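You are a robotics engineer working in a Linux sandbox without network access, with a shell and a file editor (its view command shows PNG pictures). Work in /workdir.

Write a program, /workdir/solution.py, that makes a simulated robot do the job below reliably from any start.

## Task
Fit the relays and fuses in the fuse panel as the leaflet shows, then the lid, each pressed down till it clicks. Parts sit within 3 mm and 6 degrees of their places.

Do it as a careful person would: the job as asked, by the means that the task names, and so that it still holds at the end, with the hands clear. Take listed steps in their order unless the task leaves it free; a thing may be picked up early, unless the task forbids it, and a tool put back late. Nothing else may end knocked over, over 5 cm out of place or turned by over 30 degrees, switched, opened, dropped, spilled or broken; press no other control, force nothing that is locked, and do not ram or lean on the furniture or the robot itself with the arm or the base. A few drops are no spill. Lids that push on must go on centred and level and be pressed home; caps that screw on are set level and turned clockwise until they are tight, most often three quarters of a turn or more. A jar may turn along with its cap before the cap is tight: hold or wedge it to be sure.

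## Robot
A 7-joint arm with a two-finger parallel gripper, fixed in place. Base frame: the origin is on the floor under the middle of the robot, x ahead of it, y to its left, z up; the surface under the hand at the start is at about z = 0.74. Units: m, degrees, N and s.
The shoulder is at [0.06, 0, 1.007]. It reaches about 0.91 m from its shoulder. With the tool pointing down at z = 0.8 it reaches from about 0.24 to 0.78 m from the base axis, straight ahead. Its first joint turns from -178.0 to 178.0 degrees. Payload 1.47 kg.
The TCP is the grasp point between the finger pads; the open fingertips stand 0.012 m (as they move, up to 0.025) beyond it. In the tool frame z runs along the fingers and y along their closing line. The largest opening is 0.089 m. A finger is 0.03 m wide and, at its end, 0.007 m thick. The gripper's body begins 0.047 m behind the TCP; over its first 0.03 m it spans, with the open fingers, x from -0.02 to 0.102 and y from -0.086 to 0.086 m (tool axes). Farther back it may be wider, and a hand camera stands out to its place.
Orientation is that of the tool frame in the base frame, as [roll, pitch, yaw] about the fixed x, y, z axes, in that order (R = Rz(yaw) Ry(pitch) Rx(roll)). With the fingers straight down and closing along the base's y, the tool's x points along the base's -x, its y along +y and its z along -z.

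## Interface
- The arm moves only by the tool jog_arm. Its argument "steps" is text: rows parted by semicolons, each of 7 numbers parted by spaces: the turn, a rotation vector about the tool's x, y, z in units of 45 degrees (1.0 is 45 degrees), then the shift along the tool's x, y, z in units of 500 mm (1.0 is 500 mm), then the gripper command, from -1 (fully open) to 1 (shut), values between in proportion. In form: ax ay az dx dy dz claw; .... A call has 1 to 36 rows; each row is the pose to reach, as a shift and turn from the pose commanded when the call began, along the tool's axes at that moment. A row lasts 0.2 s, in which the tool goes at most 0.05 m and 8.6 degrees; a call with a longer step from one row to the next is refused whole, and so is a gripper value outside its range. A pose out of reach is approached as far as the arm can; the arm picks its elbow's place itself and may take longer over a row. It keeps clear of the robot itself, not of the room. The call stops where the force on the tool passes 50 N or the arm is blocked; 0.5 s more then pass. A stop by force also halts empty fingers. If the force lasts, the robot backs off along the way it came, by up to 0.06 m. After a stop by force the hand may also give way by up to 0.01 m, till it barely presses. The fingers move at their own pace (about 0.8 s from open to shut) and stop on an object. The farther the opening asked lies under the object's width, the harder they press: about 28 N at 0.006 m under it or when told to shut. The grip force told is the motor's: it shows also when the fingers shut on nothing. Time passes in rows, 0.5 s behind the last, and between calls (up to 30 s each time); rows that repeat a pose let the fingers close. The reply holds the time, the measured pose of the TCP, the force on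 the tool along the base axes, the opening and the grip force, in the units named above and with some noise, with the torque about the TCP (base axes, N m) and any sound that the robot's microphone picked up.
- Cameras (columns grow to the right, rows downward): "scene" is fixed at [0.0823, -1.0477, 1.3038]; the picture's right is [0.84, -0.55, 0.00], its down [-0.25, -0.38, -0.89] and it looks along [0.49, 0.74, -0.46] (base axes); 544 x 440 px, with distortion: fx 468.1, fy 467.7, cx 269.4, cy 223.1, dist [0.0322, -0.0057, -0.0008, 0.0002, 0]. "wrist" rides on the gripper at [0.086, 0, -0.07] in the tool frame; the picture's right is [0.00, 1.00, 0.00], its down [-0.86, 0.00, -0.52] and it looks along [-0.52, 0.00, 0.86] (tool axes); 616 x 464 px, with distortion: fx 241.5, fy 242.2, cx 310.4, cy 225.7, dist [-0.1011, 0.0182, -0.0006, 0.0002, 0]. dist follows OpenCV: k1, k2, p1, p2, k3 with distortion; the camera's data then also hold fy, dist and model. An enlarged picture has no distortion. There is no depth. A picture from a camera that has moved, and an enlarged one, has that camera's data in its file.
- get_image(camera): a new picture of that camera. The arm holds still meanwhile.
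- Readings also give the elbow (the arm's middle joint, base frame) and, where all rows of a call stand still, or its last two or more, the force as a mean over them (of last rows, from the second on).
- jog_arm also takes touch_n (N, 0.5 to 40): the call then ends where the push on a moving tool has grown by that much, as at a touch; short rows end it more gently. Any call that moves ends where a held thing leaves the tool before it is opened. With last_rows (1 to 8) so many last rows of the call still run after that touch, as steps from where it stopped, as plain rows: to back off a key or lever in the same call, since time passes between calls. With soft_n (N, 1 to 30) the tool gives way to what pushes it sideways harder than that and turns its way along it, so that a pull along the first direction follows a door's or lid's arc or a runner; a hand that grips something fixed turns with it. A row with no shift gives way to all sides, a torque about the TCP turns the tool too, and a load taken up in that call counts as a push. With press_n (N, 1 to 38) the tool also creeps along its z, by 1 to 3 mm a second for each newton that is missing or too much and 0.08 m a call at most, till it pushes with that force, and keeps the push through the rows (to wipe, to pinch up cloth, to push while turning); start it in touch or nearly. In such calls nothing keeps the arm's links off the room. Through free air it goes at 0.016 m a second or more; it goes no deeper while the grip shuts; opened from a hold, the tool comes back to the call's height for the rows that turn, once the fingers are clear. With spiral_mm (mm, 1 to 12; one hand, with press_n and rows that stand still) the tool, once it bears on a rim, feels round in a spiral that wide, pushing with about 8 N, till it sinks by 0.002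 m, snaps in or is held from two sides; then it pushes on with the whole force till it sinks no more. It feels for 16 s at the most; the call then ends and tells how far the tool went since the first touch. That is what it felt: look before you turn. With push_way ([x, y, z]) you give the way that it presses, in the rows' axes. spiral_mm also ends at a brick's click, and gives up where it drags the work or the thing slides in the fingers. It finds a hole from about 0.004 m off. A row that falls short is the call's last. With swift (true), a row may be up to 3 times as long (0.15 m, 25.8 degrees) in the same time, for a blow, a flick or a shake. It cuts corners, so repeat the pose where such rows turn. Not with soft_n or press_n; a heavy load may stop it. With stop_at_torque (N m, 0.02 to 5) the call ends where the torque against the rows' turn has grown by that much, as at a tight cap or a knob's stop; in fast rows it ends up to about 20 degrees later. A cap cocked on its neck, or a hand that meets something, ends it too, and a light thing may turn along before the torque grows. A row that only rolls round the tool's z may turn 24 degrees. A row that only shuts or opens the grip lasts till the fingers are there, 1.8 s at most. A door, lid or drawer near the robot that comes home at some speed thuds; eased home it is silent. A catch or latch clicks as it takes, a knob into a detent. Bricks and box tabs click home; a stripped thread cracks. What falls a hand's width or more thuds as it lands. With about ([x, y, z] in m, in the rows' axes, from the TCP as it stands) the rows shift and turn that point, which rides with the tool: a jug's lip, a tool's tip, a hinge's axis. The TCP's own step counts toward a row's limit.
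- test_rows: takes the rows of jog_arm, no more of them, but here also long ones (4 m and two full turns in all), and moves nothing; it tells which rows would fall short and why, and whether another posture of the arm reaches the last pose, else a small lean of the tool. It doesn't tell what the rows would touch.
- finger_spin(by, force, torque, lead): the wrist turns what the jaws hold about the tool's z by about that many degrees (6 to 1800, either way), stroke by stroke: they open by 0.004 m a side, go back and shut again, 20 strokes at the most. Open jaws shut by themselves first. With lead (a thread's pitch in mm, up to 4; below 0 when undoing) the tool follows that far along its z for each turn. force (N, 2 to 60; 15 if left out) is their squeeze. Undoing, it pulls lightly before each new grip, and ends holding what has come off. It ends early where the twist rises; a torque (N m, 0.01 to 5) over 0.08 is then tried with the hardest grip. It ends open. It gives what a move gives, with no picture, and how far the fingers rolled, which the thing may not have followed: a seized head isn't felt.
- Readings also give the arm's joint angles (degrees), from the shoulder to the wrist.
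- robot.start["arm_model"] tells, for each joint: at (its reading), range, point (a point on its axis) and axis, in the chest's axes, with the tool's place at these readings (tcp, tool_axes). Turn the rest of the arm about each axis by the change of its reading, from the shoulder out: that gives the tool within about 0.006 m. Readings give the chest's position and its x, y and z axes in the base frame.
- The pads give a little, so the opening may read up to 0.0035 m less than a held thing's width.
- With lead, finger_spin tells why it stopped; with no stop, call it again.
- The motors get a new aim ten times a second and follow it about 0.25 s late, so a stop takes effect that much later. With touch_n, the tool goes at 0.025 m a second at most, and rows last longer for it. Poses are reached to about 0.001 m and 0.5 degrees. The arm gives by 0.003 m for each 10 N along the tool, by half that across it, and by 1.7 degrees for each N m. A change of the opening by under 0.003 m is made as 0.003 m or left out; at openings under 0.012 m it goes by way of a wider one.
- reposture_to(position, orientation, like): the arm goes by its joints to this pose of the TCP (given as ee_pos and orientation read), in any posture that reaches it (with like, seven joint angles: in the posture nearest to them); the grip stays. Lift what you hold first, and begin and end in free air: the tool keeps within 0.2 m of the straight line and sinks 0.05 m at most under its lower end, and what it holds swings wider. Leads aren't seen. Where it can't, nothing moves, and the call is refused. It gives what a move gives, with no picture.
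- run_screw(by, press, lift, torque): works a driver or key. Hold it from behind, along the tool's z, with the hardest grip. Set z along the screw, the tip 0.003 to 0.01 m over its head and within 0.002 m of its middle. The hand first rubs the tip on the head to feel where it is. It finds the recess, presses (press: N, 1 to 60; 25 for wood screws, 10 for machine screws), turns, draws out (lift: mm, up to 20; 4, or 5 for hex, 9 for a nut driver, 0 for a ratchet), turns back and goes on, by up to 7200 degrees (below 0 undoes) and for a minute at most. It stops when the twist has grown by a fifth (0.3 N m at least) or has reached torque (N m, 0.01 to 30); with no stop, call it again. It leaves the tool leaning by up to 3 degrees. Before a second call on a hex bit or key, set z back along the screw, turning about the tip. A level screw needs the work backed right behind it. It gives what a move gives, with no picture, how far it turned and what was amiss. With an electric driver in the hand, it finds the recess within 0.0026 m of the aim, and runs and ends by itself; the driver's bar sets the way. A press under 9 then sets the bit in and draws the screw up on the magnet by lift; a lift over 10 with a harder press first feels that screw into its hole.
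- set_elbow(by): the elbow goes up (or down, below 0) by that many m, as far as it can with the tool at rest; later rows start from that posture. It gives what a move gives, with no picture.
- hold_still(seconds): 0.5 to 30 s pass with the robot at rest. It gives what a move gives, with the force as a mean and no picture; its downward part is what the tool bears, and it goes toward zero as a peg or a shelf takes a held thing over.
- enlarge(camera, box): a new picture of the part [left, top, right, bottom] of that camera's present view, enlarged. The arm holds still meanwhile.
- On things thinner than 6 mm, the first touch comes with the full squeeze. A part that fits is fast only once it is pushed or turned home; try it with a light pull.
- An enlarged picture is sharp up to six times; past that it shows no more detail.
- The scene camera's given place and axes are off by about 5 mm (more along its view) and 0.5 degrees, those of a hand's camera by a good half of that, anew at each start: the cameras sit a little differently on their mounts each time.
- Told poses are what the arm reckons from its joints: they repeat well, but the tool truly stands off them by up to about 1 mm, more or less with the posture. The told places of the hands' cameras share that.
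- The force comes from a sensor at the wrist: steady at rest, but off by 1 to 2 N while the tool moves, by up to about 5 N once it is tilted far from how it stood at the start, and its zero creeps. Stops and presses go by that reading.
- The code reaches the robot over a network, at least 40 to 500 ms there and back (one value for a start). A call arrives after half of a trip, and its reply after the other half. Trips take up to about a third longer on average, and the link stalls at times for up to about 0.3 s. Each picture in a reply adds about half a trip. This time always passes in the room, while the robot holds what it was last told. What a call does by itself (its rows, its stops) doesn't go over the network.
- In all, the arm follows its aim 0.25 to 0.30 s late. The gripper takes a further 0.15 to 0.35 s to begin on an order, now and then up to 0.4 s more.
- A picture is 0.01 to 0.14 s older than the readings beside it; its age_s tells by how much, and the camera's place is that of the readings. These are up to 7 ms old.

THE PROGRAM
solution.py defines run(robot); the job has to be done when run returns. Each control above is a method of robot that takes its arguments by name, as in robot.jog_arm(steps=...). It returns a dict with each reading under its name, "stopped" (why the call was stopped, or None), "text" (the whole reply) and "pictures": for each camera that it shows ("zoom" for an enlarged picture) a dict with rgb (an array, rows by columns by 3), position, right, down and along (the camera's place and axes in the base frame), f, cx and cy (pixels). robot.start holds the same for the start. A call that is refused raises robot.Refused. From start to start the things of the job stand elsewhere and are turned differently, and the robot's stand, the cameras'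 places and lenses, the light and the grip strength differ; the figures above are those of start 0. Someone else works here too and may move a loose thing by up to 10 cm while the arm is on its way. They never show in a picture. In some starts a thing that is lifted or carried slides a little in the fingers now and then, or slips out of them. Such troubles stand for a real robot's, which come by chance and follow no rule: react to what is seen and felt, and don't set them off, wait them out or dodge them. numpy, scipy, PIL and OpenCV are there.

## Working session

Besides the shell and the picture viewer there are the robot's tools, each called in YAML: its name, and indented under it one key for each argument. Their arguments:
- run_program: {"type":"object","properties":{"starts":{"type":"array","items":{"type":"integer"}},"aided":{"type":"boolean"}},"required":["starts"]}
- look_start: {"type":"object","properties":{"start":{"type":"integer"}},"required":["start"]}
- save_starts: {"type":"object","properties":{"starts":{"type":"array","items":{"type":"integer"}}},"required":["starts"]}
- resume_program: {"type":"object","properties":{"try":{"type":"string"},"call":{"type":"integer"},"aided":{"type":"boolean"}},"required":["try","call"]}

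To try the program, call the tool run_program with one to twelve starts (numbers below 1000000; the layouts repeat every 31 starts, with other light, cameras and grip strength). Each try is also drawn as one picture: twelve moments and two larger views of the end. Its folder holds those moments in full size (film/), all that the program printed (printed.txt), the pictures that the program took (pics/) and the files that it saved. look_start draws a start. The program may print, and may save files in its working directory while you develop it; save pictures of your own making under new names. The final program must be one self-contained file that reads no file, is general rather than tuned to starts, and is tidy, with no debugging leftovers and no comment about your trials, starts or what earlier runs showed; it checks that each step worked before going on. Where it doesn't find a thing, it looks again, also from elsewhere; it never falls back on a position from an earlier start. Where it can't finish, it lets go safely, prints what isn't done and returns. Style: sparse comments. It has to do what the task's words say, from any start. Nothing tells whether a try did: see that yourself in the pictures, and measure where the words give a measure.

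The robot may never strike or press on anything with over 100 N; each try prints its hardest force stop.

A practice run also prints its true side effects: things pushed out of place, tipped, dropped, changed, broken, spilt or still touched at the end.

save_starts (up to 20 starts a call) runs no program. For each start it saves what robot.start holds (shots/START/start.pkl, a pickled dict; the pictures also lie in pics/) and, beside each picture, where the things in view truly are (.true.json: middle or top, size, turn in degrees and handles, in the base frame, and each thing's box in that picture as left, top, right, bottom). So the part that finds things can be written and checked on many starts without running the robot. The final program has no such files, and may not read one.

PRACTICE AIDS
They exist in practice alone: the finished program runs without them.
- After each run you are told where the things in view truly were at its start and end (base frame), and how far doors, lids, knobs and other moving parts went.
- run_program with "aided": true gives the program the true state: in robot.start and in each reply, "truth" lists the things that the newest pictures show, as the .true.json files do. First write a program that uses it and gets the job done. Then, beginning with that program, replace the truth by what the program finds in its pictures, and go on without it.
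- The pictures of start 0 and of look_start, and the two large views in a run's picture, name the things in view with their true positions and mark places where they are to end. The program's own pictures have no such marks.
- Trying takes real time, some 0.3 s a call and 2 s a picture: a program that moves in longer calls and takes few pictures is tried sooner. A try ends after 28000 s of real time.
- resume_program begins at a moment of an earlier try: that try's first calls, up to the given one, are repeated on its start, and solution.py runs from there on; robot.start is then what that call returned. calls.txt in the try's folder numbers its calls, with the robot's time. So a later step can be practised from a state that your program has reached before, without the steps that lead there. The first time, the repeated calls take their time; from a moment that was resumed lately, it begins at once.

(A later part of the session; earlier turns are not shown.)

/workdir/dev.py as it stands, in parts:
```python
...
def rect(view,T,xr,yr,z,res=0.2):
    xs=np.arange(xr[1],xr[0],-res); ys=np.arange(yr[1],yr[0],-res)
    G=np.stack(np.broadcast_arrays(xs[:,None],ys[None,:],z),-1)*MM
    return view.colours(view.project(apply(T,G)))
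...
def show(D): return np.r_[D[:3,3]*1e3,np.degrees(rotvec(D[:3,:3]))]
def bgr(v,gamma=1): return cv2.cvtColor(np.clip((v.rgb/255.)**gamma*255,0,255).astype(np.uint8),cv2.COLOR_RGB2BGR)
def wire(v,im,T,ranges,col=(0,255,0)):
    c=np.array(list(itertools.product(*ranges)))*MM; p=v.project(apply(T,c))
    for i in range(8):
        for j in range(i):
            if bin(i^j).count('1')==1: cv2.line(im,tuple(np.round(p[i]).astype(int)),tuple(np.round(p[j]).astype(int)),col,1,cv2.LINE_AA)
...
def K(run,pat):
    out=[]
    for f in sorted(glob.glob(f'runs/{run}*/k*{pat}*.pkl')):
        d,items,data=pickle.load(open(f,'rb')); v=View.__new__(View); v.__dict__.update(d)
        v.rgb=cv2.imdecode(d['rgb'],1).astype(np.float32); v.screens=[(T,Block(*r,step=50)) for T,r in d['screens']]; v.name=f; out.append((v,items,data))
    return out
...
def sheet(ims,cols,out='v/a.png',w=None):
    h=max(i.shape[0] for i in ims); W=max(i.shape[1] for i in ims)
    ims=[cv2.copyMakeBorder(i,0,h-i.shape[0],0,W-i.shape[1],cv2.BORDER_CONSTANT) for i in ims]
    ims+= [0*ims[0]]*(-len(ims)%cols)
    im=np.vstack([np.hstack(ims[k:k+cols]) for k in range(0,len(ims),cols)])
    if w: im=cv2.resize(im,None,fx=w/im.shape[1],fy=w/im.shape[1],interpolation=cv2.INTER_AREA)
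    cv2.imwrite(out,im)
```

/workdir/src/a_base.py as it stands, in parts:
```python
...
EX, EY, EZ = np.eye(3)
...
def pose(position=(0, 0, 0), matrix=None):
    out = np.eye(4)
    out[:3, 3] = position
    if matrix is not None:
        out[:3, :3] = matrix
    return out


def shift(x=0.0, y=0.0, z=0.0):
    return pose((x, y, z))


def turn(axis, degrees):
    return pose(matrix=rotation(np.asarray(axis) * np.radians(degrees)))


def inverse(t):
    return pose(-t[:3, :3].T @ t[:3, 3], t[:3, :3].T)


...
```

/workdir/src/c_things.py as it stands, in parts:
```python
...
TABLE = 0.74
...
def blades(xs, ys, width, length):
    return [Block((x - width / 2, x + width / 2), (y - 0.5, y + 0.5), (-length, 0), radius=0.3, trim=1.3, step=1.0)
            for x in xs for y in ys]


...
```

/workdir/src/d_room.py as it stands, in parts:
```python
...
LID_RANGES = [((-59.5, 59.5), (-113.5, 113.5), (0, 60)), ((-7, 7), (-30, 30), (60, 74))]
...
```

View /workdir/v/a.png

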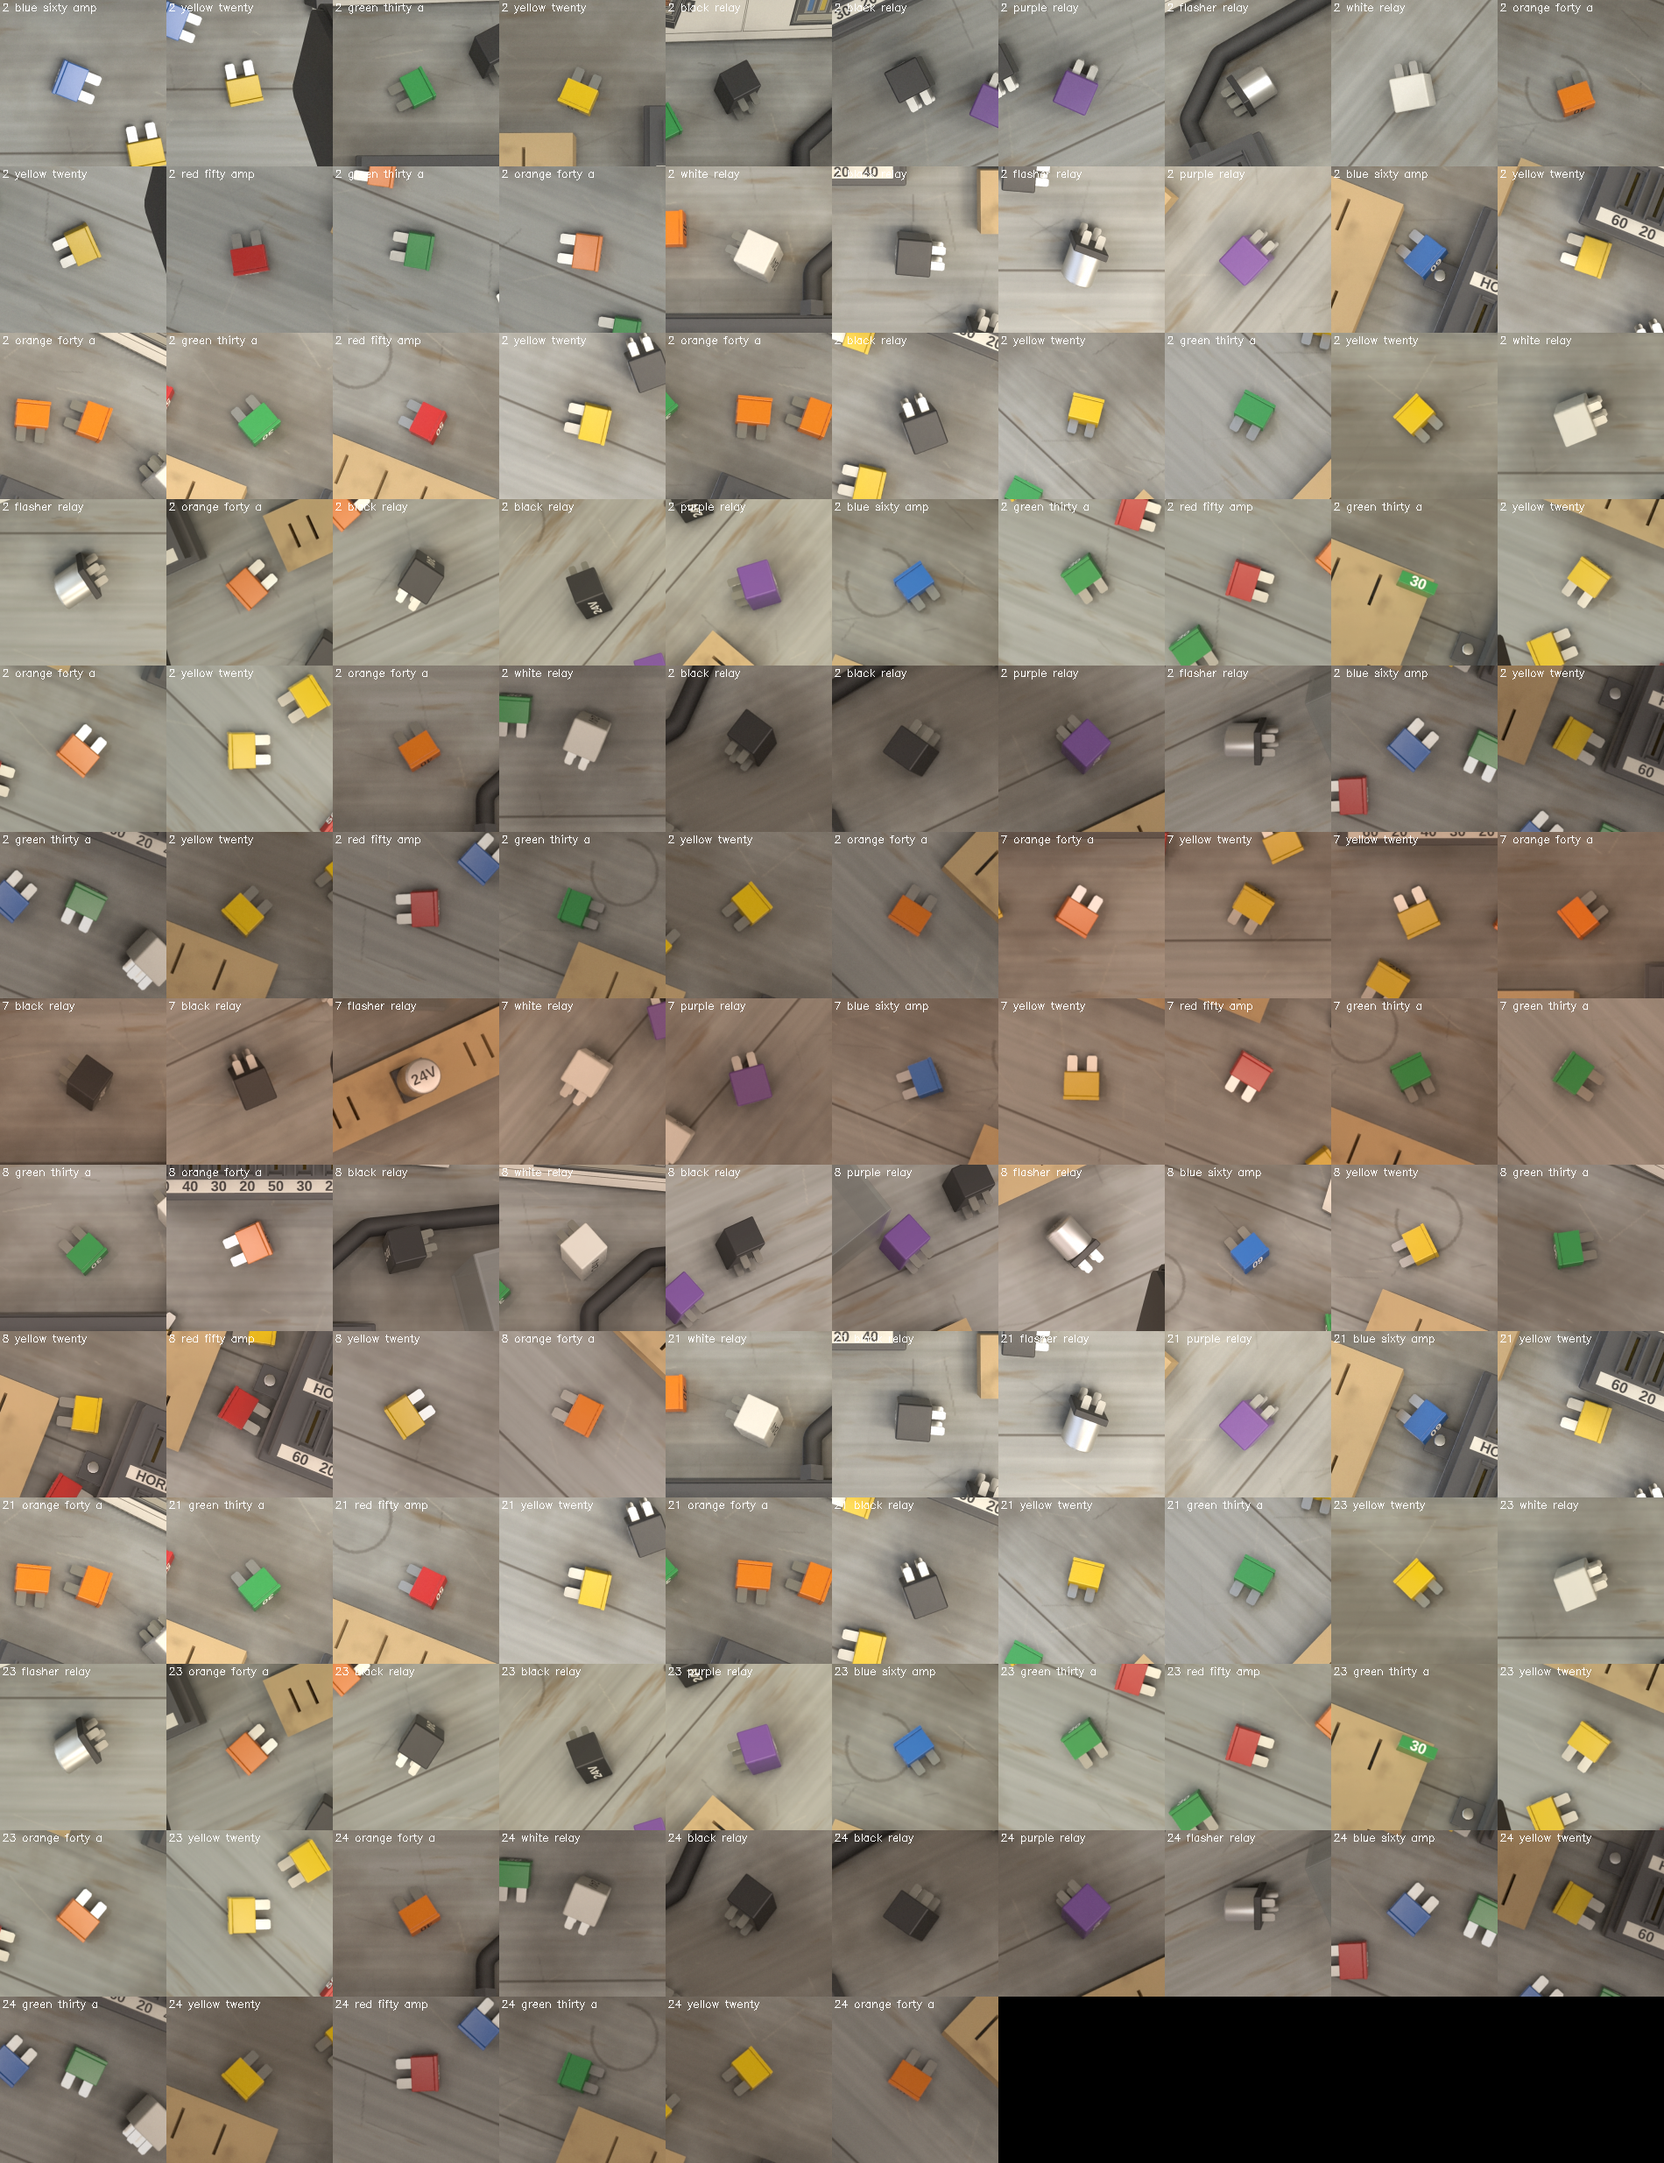

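```bash
cd /workdir && python3 - <<'E'
s=open('dev.py').read()
s=s.replace("glob.glob(f'runs/{run}*/k*{pat}*.pkl')","glob.glob(f'runs/{run}{\"\" if \"start\" in run else \"*\"}/k*{pat}*.pkl')")
open('dev.py','w').write(s)
E
cat > t4.py <<'E'
from dev import *
import time
for s in (2,7,8,21,23,24):
  r=K(f'014_start{s}','result')[0][2]; M,Pn=r['mount'],r['panel']
  lid=[d['truth'] for v,_,d in K(f'014_start{s}','part') if 'lid' in d['truth']['name']][0]
  print(s,'lid truth',lid['centre'],lid['yaw'],lid['tilt'])
  for v,_,d in K(f'014_start{s}','over'):
    v.mount=M; out=[]
    for fn in (find_fuse_rack,find_relay_rack,find_lid):
        t=time.time(); f=fn(v)
        out.append('-' if f is None else f"{f[0].support:.2f} {f[0].evidence:4.0f} {show(inverse(Pn)@f[1] if fn is not find_lid else f[1])[[0,1,2,5]]} {time.time()-t:.1f}s")
    print('   ',' | '.join(out))
print(d['truth'][0])
E
python3 t4.py
```

```text
2 lid truth [0.729, -0.572, 0.777] -138.0 0
    0.82  149 [-19.1  270.72 -19.09  -0.01] 1.2s | 0.76  107 [ -74.63 -319.81  -19.18   -0.01] 1.3s | 0.31   -5 [ 954.72 -374.67  811.25   76.28] 1.3s
    0.73  106 [-18.92 270.91 -19.32   0.04] 1.1s | 0.83  143 [ -74.28 -320.2   -19.14   -0.01] 1.3s | 0.37   -6 [ 778.45 -320.58  810.71    1.45] 1.3s
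    0.24  -47 [-214.07 -734.86  -20.26  -90.29] 1.1s | 0.89  157 [ -74.35 -319.75  -18.97   -0.  ] 1.3s | 0.39   -1 [ 718.71 -567.11  810.66  131.67] 1.2s
    0.96  200 [-19.17 270.37 -18.99  -0.  ] 1.1s | 0.51   16 [ -74.28 -302.34  -18.55    0.11] 1.3s | 0.44    7 [624.99  31.85 812.17  87.45] 1.3s
    0.92  169 [-18.84 269.93 -19.02   0.01] 1.1s | 0.25  -45 [ 16.48 257.21 -18.89  -0.18] 1.3s | 0.45    3 [521.18 -94.61 811.27  -1.18] 1.2s
7 lid truth [0.7, -0.424, 0.777] 153.0 0
    0.64   80 [-19.26 270.52 -18.94  -0.02] 1.2s | 0.48   23 [ -74.49 -319.72  -18.71    0.05] 1.3s | 0.29   -2 [ 281.23 -441.37  810.93  130.88] 1.3s
    0.65   78 [-19.7  269.28 -18.6    0.05] 1.2s | 0.62   73 [ -74.62 -320.46  -17.96    0.01] 1.4s | 0.41    0 [426.14 263.95 810.8   22.93] 1.2s
    0.16  -69 [ -85.35 -748.19  -17.59  -89.21] 1.2s | 0.63   75 [ -75.12 -318.85  -18.27    0.13] 1.3s | 0.34   -2 [503.26  57.39 810.95   2.73] 1.3s
    0.64   88 [-19.09 270.   -18.87   0.08] 1.2s | 0.50   19 [ -74.49 -302.53  -18.91   -0.06] 1.4s | 0.29   -2 [ 408.01 -317.08  811.05  153.46] 1.3s
    0.66   89 [-19.1  271.65 -17.64  -0.08] 1.2s | 0.10  -83 [-266.7   899.26  -18.86   85.71] 1.4s | 0.30   -2 [ 506.92 -130.71  810.94   -3.19] 1.2s
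8 lid truth [0.68, -0.258, 0.777] -76.0 0
    0.80  132 [-19.27 271.26 -19.17  -0.06] 1.2s | 0.79  116 [ -74.34 -319.39  -18.44   -0.01] 1.4s | 0.28   -2 [282.84 454.22 811.04  53.65] 1.3s
    0.68   72 [-19.13 252.99 -18.58 179.97] 1.1s | 0.89  167 [ -74.17 -319.59  -18.88    0.01] 1.3s | 0.53    2 [437.67 296.72 810.86  16.86] 1.3s
    0.19  -68 [ -34.97 -728.1   -19.37  178.32] 1.2s | 0.87  150 [ -73.9  -319.51  -19.18    0.07] 1.4s | 0.56    3 [524.71  66.53 810.94  -2.86] 1.2s
    0.93  191 [-19.54 270.83 -18.99  -0.01] 1.1s | 0.49   27 [ -74.82 -304.07  -18.95   -0.  ] 1.4s | 0.49    4 [ 670.17 -244.57  810.76   14.09] 1.3s
    0.95  192 [-19.63 270.48 -19.13   0.02] 1.2s | 0.44    6 [ -75.04 -301.86  -18.24    0.06] 1.4s | 0.41    0 [847.89 182.62 810.86 156.56] 1.3s
21 lid truth [0.708, -0.365, 0.777] 100.0 0
    0.70   98 [-19.42 271.23 -19.27  -0.05] 1.2s | 0.83  133 [ -74.62 -320.19  -19.32    0.01] 1.4s | 0.31   -5 [ 937.22 -208.56  810.96   91.75] 1.4s
    0.49   20 [-19.24 234.32 -18.84  -0.04] 1.2s | 0.89  165 [ -74.15 -319.3   -19.17    0.03] 1.4s | 0.39   -1 [ 801.14 -235.08  811.11   87.35] 1.3s
    0.18  -76 [-174.24 -760.31  -18.7    90.22] 1.2s | 0.88  151 [ -74.14 -318.71  -18.98    0.04] 1.3s | 0.41    1 [ 218.54 -291.92  810.81    0.35] 1.3s
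    0.90  178 [-19.43 270.77 -19.07   0.03] 1.2s | 0.73   96 [ -74.48 -319.89  -18.76    0.05] 1.5s | 0.36   -2 [ 894.7  -153.1   811.19   90.2 ] 1.3s
    0.96  195 [-19.22 270.45 -19.21   0.03] 1.2s | 0.33  -14 [ -65.51 -200.21  -18.92   -4.4 ] 1.4s | 0.37   -2 [706.85  41.19 810.85   6.46] 1.3s
23 lid truth [0.651, -0.256, 0.777] -110.0 0
    0.66   89 [-19.37 270.77 -18.64   0.04] 1.2s | 0.66   78 [ -74.4  -319.42  -18.75   -0.01] 1.5s | 0.32   -4 [ 641.88 -473.94  811.13   -2.91] 1.4s
    0.54   45 [-17.82 254.32 -18.43 179.94] 1.2s | 0.77  125 [ -72.92 -319.93  -19.09   -0.  ] 1.4s | 0.22   -9 [ 876.17 -315.98  811.15   92.58] 1.3s
    0.26  -44 [ -65.05 -752.07  -20.38   90.04] 1.1s | 0.71  101 [ -71.98 -320.56  -18.54    0.03] 1.3s | 0.33   -3 [ 934.87 -355.64  811.05   89.74] 1.3s
    0.75  126 [-20.83 270.88 -18.82  -0.  ] 1.2s | 0.55   44 [ -75.9  -261.26  -19.     -0.07] 1.4s | 0.64   13 [ 644.9  -241.25  810.93  159.46] 1.4s
    0.67   92 [-21.89 270.27 -18.88   0.  ] 1.2s | 0.22  -58 [-56.91 275.48 -19.3   -0.11] 1.4s | 0.38   -4 [803.   231.4  811.08 152.52] 1.3s
24 lid truth [0.344, -0.27, 0.777] -91.0 0
    0.54   46 [-19.6  270.57 -17.64  -0.01] 1.2s | 0.66   82 [ -74.21 -319.81  -19.01    0.07] 1.4s | 0.17   -4 [269.56 439.41 811.02  57.61] 1.3s
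    0.46   18 [-21.02 234.36 -17.73  -0.06] 1.2s | 0.66   90 [ -75.74 -320.18  -18.68    0.07] 1.4s | 0.51    2 [420.19 292.21 811.02  27.42] 1.3s
    0.17  -76 [ -68.35 -754.44  -19.95  -90.31] 1.2s | 0.63   74 [ -76.93 -320.03  -18.4     0.06] 1.4s | 0.45    1 [520.5   93.6  810.85  -2.31] 1.3s
    0.64   85 [-18.82 272.23 -17.92   0.13] 1.2s | 0.48   24 [ -73.09 -300.2   -18.29    0.12] 1.3s | 0.32   -3 [ 813.96 -194.87  811.     99.04] 1.3s
    0.63   81 [-17.96 272.73 -18.35   0.17] 1.1s | 0.40    0 [ -72.35 -300.06  -18.19    0.25] 1.4s | 0.29   -6 [851.84 191.2  811.11 166.37] 1.3s
{'name': 'blue sixty amp fuse', 'centre': [0.476, 0.193, 0.744], 'size': [0.009, 0.029, 0.034], 'yaw': -21.0, 'tilt': 90, 'foot_top_z': [0.74, 0.749]}
```

```bash
cd /workdir && cat > t3.py <<'E'
from dev import *
ims=[]
for s in (23,8):
  r=K(f'014_start{s}','result')[0][2]; M,Pn=r['mount'],r['panel']
  for v,_,d in K(f'014_start{s}','part'):
    t=d['truth']
    if 'lid' in t['name']:
        v.mount=M; im=bgr(v,.8); T=pose((t['centre'][0]-.002,t['centre'][1]-.001,TABLE))@turn(EZ,t['yaw']+90); print(t)
        im2=im.copy(); wire(v,im2,T,LID_RANGES[0]); ims+= [im,im2]
  v=K(f'014_start{s}','cal')[0][0]; ims.append(bgr(v,.8))
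  print(K(f'014_start{s}','leaf')[0][2])
sheet(ims,3)
E
python3 t3.py
```

```text
{'name': 'panel lid', 'centre': [0.651, -0.256, 0.777], 'size': [0.227, 0.119, 0.074], 'yaw': -110.0, 'tilt': 0, 'foot_top_z': [0.74, 0.813]}
{'truth': {'name': 'leaflet', 'centre': [0.924, 0.095, 0.873], 'size': [0.42, 0.193, 0.265], 'yaw': -95.0, 'tilt': 0, 'foot_top_z': [0.74, 1.005]}}
{'name': 'panel lid', 'centre': [0.68, -0.258, 0.777], 'size': [0.227, 0.119, 0.074], 'yaw': -76.0, 'tilt': 0, 'foot_top_z': [0.74, 0.813]}
{'truth': {'name': 'leaflet', 'centre': [0.919, 0.068, 0.873], 'size': [0.42, 0.193, 0.265], 'yaw': -96.0, 'tilt': 0, 'foot_top_z': [0.74, 1.005]}}
```

View /workdir/v/a.png

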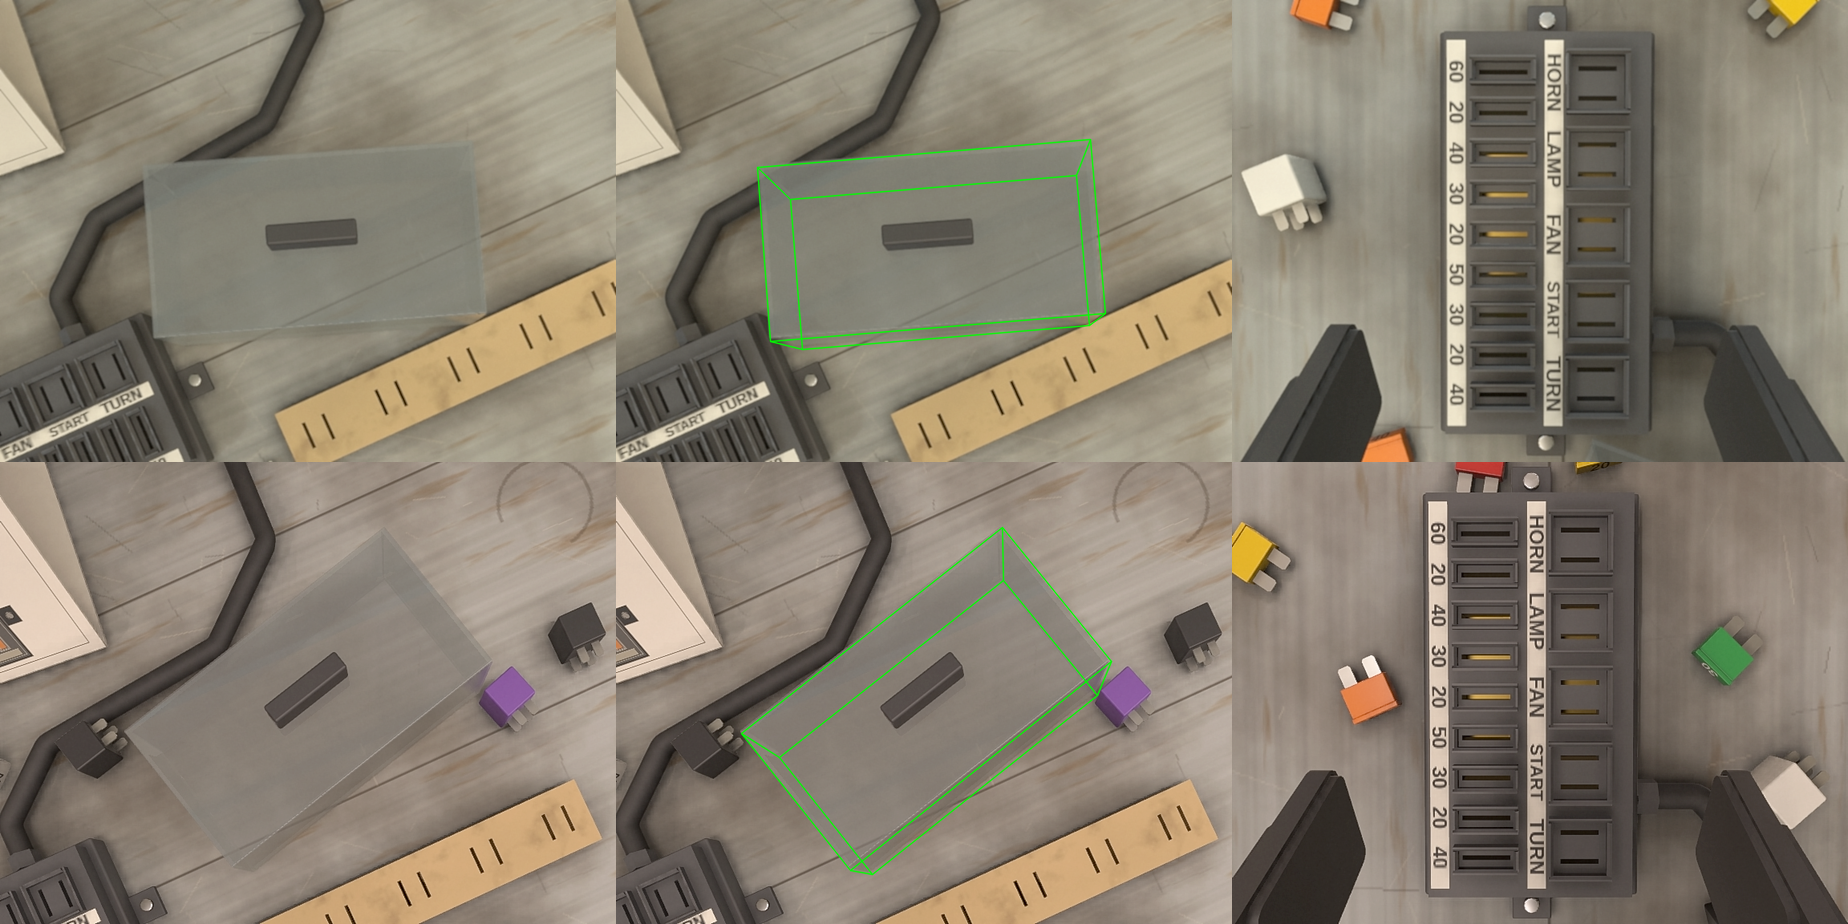

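```bash
cd /workdir && cat > t3.py <<'E'
from dev import *
ims=[]
for s in (2,7,8,21,23,24):
  r=K(f'014_start{s}','result')[0][2]; M,Pn=r['mount'],r['panel']
  v=K(f'014_start{s}','over')[0][0]; v.mount=M
  im=rect(v,Pn,(30,400),(-380,380),-28,1.25); im=cv2.cvtColor(np.clip((im/255)**.7*255,0,255).astype(np.uint8),cv2.COLOR_RGB2BGR)
  for x in range(50,400,50): cv2.line(im,(0,int((400-x)/1.25)),(999,int((400-x)/1.25)),(0,200,255),1); cv2.putText(im,str(x),(0,int((400-x)/1.25)),0,.4,(0,0,255),1)
  for y in range(-350,400,50): cv2.line(im,(int((380-y)/1.25),0),(int((380-y)/1.25),999),(0,200,255),1); cv2.putText(im,str(y),(int((380-y)/1.25),10),0,.35,(0,0,255),1)
  ims.append(im)
sheet(ims,2)
ims=[]
for s in (2,7,8,21,23,24):
  r=K(f'014_start{s}','result')[0][2]; M,Pn=r['mount'],r['panel']
  t=K(f'014_start{s}','leaf')[0][2]['truth']
  v=K(f'014_start{s}','over')[3][0]; v.mount=M; im=bgr(v,.7)
  T=pose((t['centre'][0]-.002,t['centre'][1]-.001,TABLE))@turn(EZ,t['yaw']+90)@shift(-.0965)
  wire(v,im,T@turn(EY,27),((0,1),(-210,210),(0,297)))
  ims.append(im[:300])
sheet(ims,3,'v/b.png')
E
python3 t3.py
```

```text
Traceback (most recent call last):
  File "/workdir/t3.py", line 14, in <module>
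    t=K(f'014_start{s}','leaf')[0][2]['truth']
      ~~~~~~~~~~~~~~~~~~~~~~~~~^^^
IndexError: list index out of range
```

View /workdir/v/a.png

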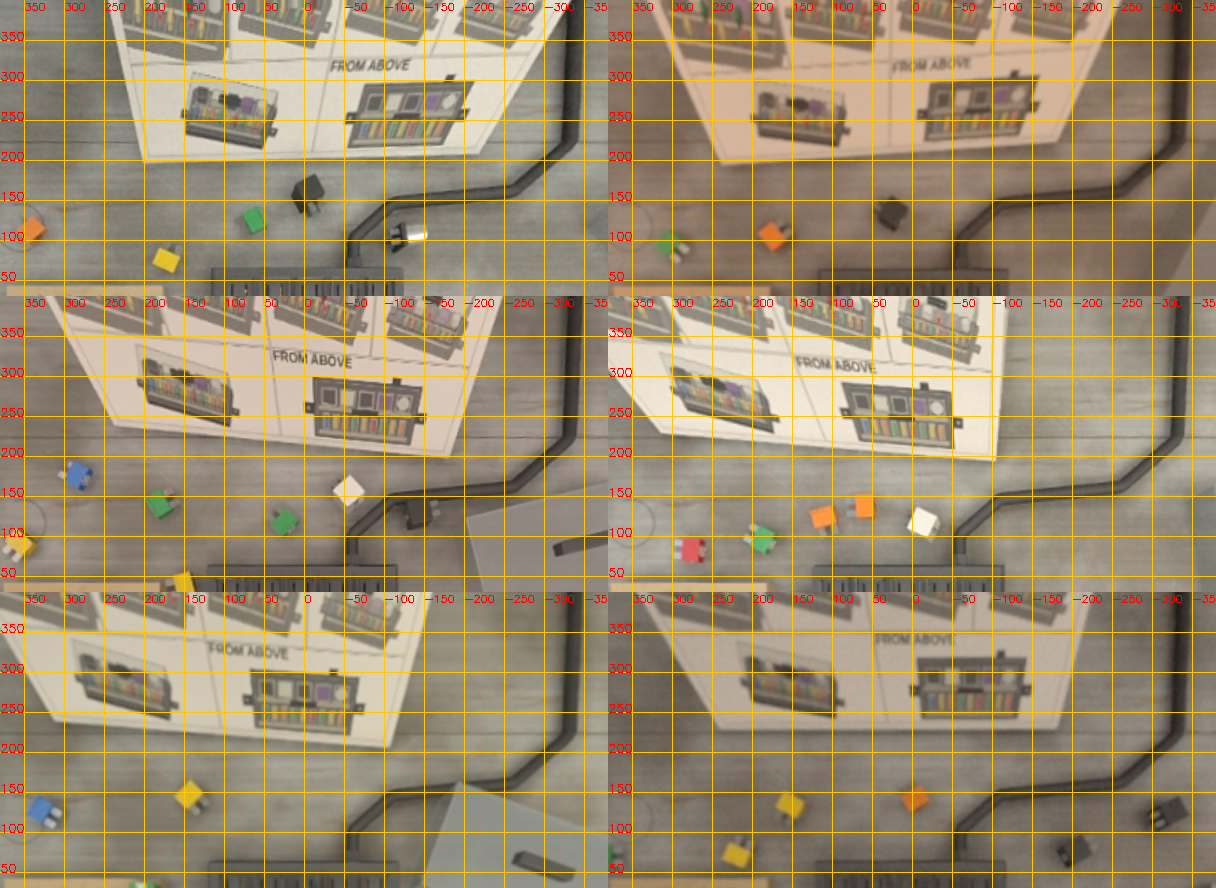

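View /workdir/v/b.png

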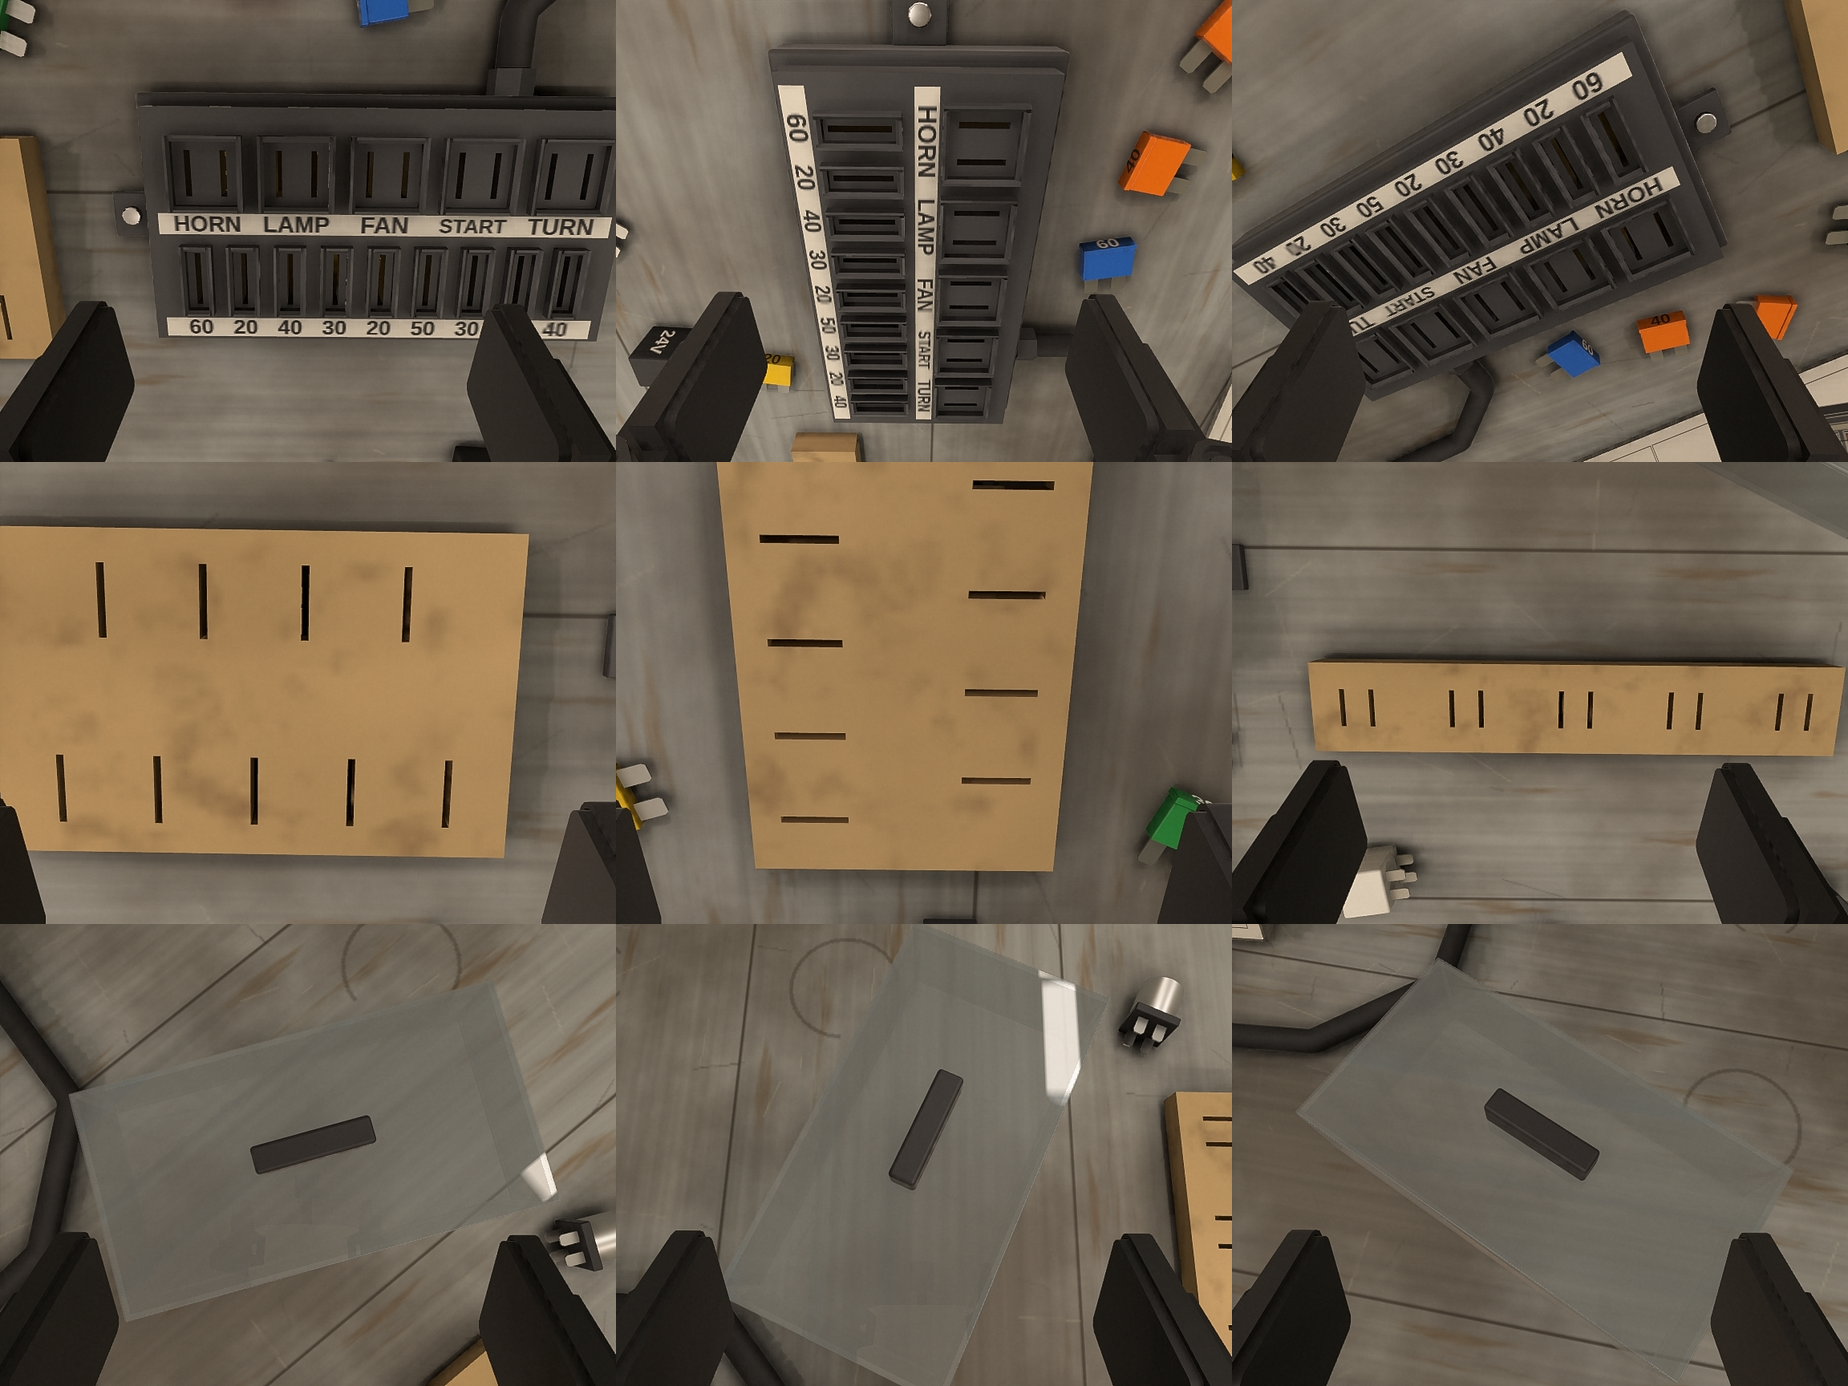

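```bash
cd /workdir && cat > t3.py <<'E'
from dev import *
ims=[]
for s in (2,7,8,21,23,24):
  r=K(f'014_start{s}','result')[0][2]; M,Pn=r['mount'],r['panel']
  k=K(f'014_start{s}','leaf')
  if not k: continue
  t=k[0][2]['truth']; print(t)
  for j in (1,3):
    v=K(f'014_start{s}','over')[j][0]; v.mount=M; im=bgr(v,.7)
    T=pose((t['centre'][0]-.002,t['centre'][1]-.001,TABLE))@turn(EZ,t['yaw']+90)@shift(-.0965)
    wire(v,im,T@turn(EY,27),((0,1),(-210,210),(0,297)))
    ims.append(im[:300])
sheet(ims[:6],3,'v/b.png')
E
python3 t3.py
```

```text
{'name': 'leaflet', 'centre': [0.91, -0.015, 0.873], 'size': [0.42, 0.193, 0.265], 'yaw': -86.0, 'tilt': 0, 'foot_top_z': [0.74, 1.005]}
{'name': 'leaflet', 'centre': [0.919, 0.068, 0.873], 'size': [0.42, 0.193, 0.265], 'yaw': -96.0, 'tilt': 0, 'foot_top_z': [0.74, 1.005]}
{'name': 'leaflet', 'centre': [0.924, 0.095, 0.873], 'size': [0.42, 0.193, 0.265], 'yaw': -95.0, 'tilt': 0, 'foot_top_z': [0.74, 1.005]}
{'name': 'leaflet', 'centre': [0.93, 0.08, 0.873], 'size': [0.42, 0.193, 0.265], 'yaw': -90.0, 'tilt': 0, 'foot_top_z': [0.74, 1.005]}
```

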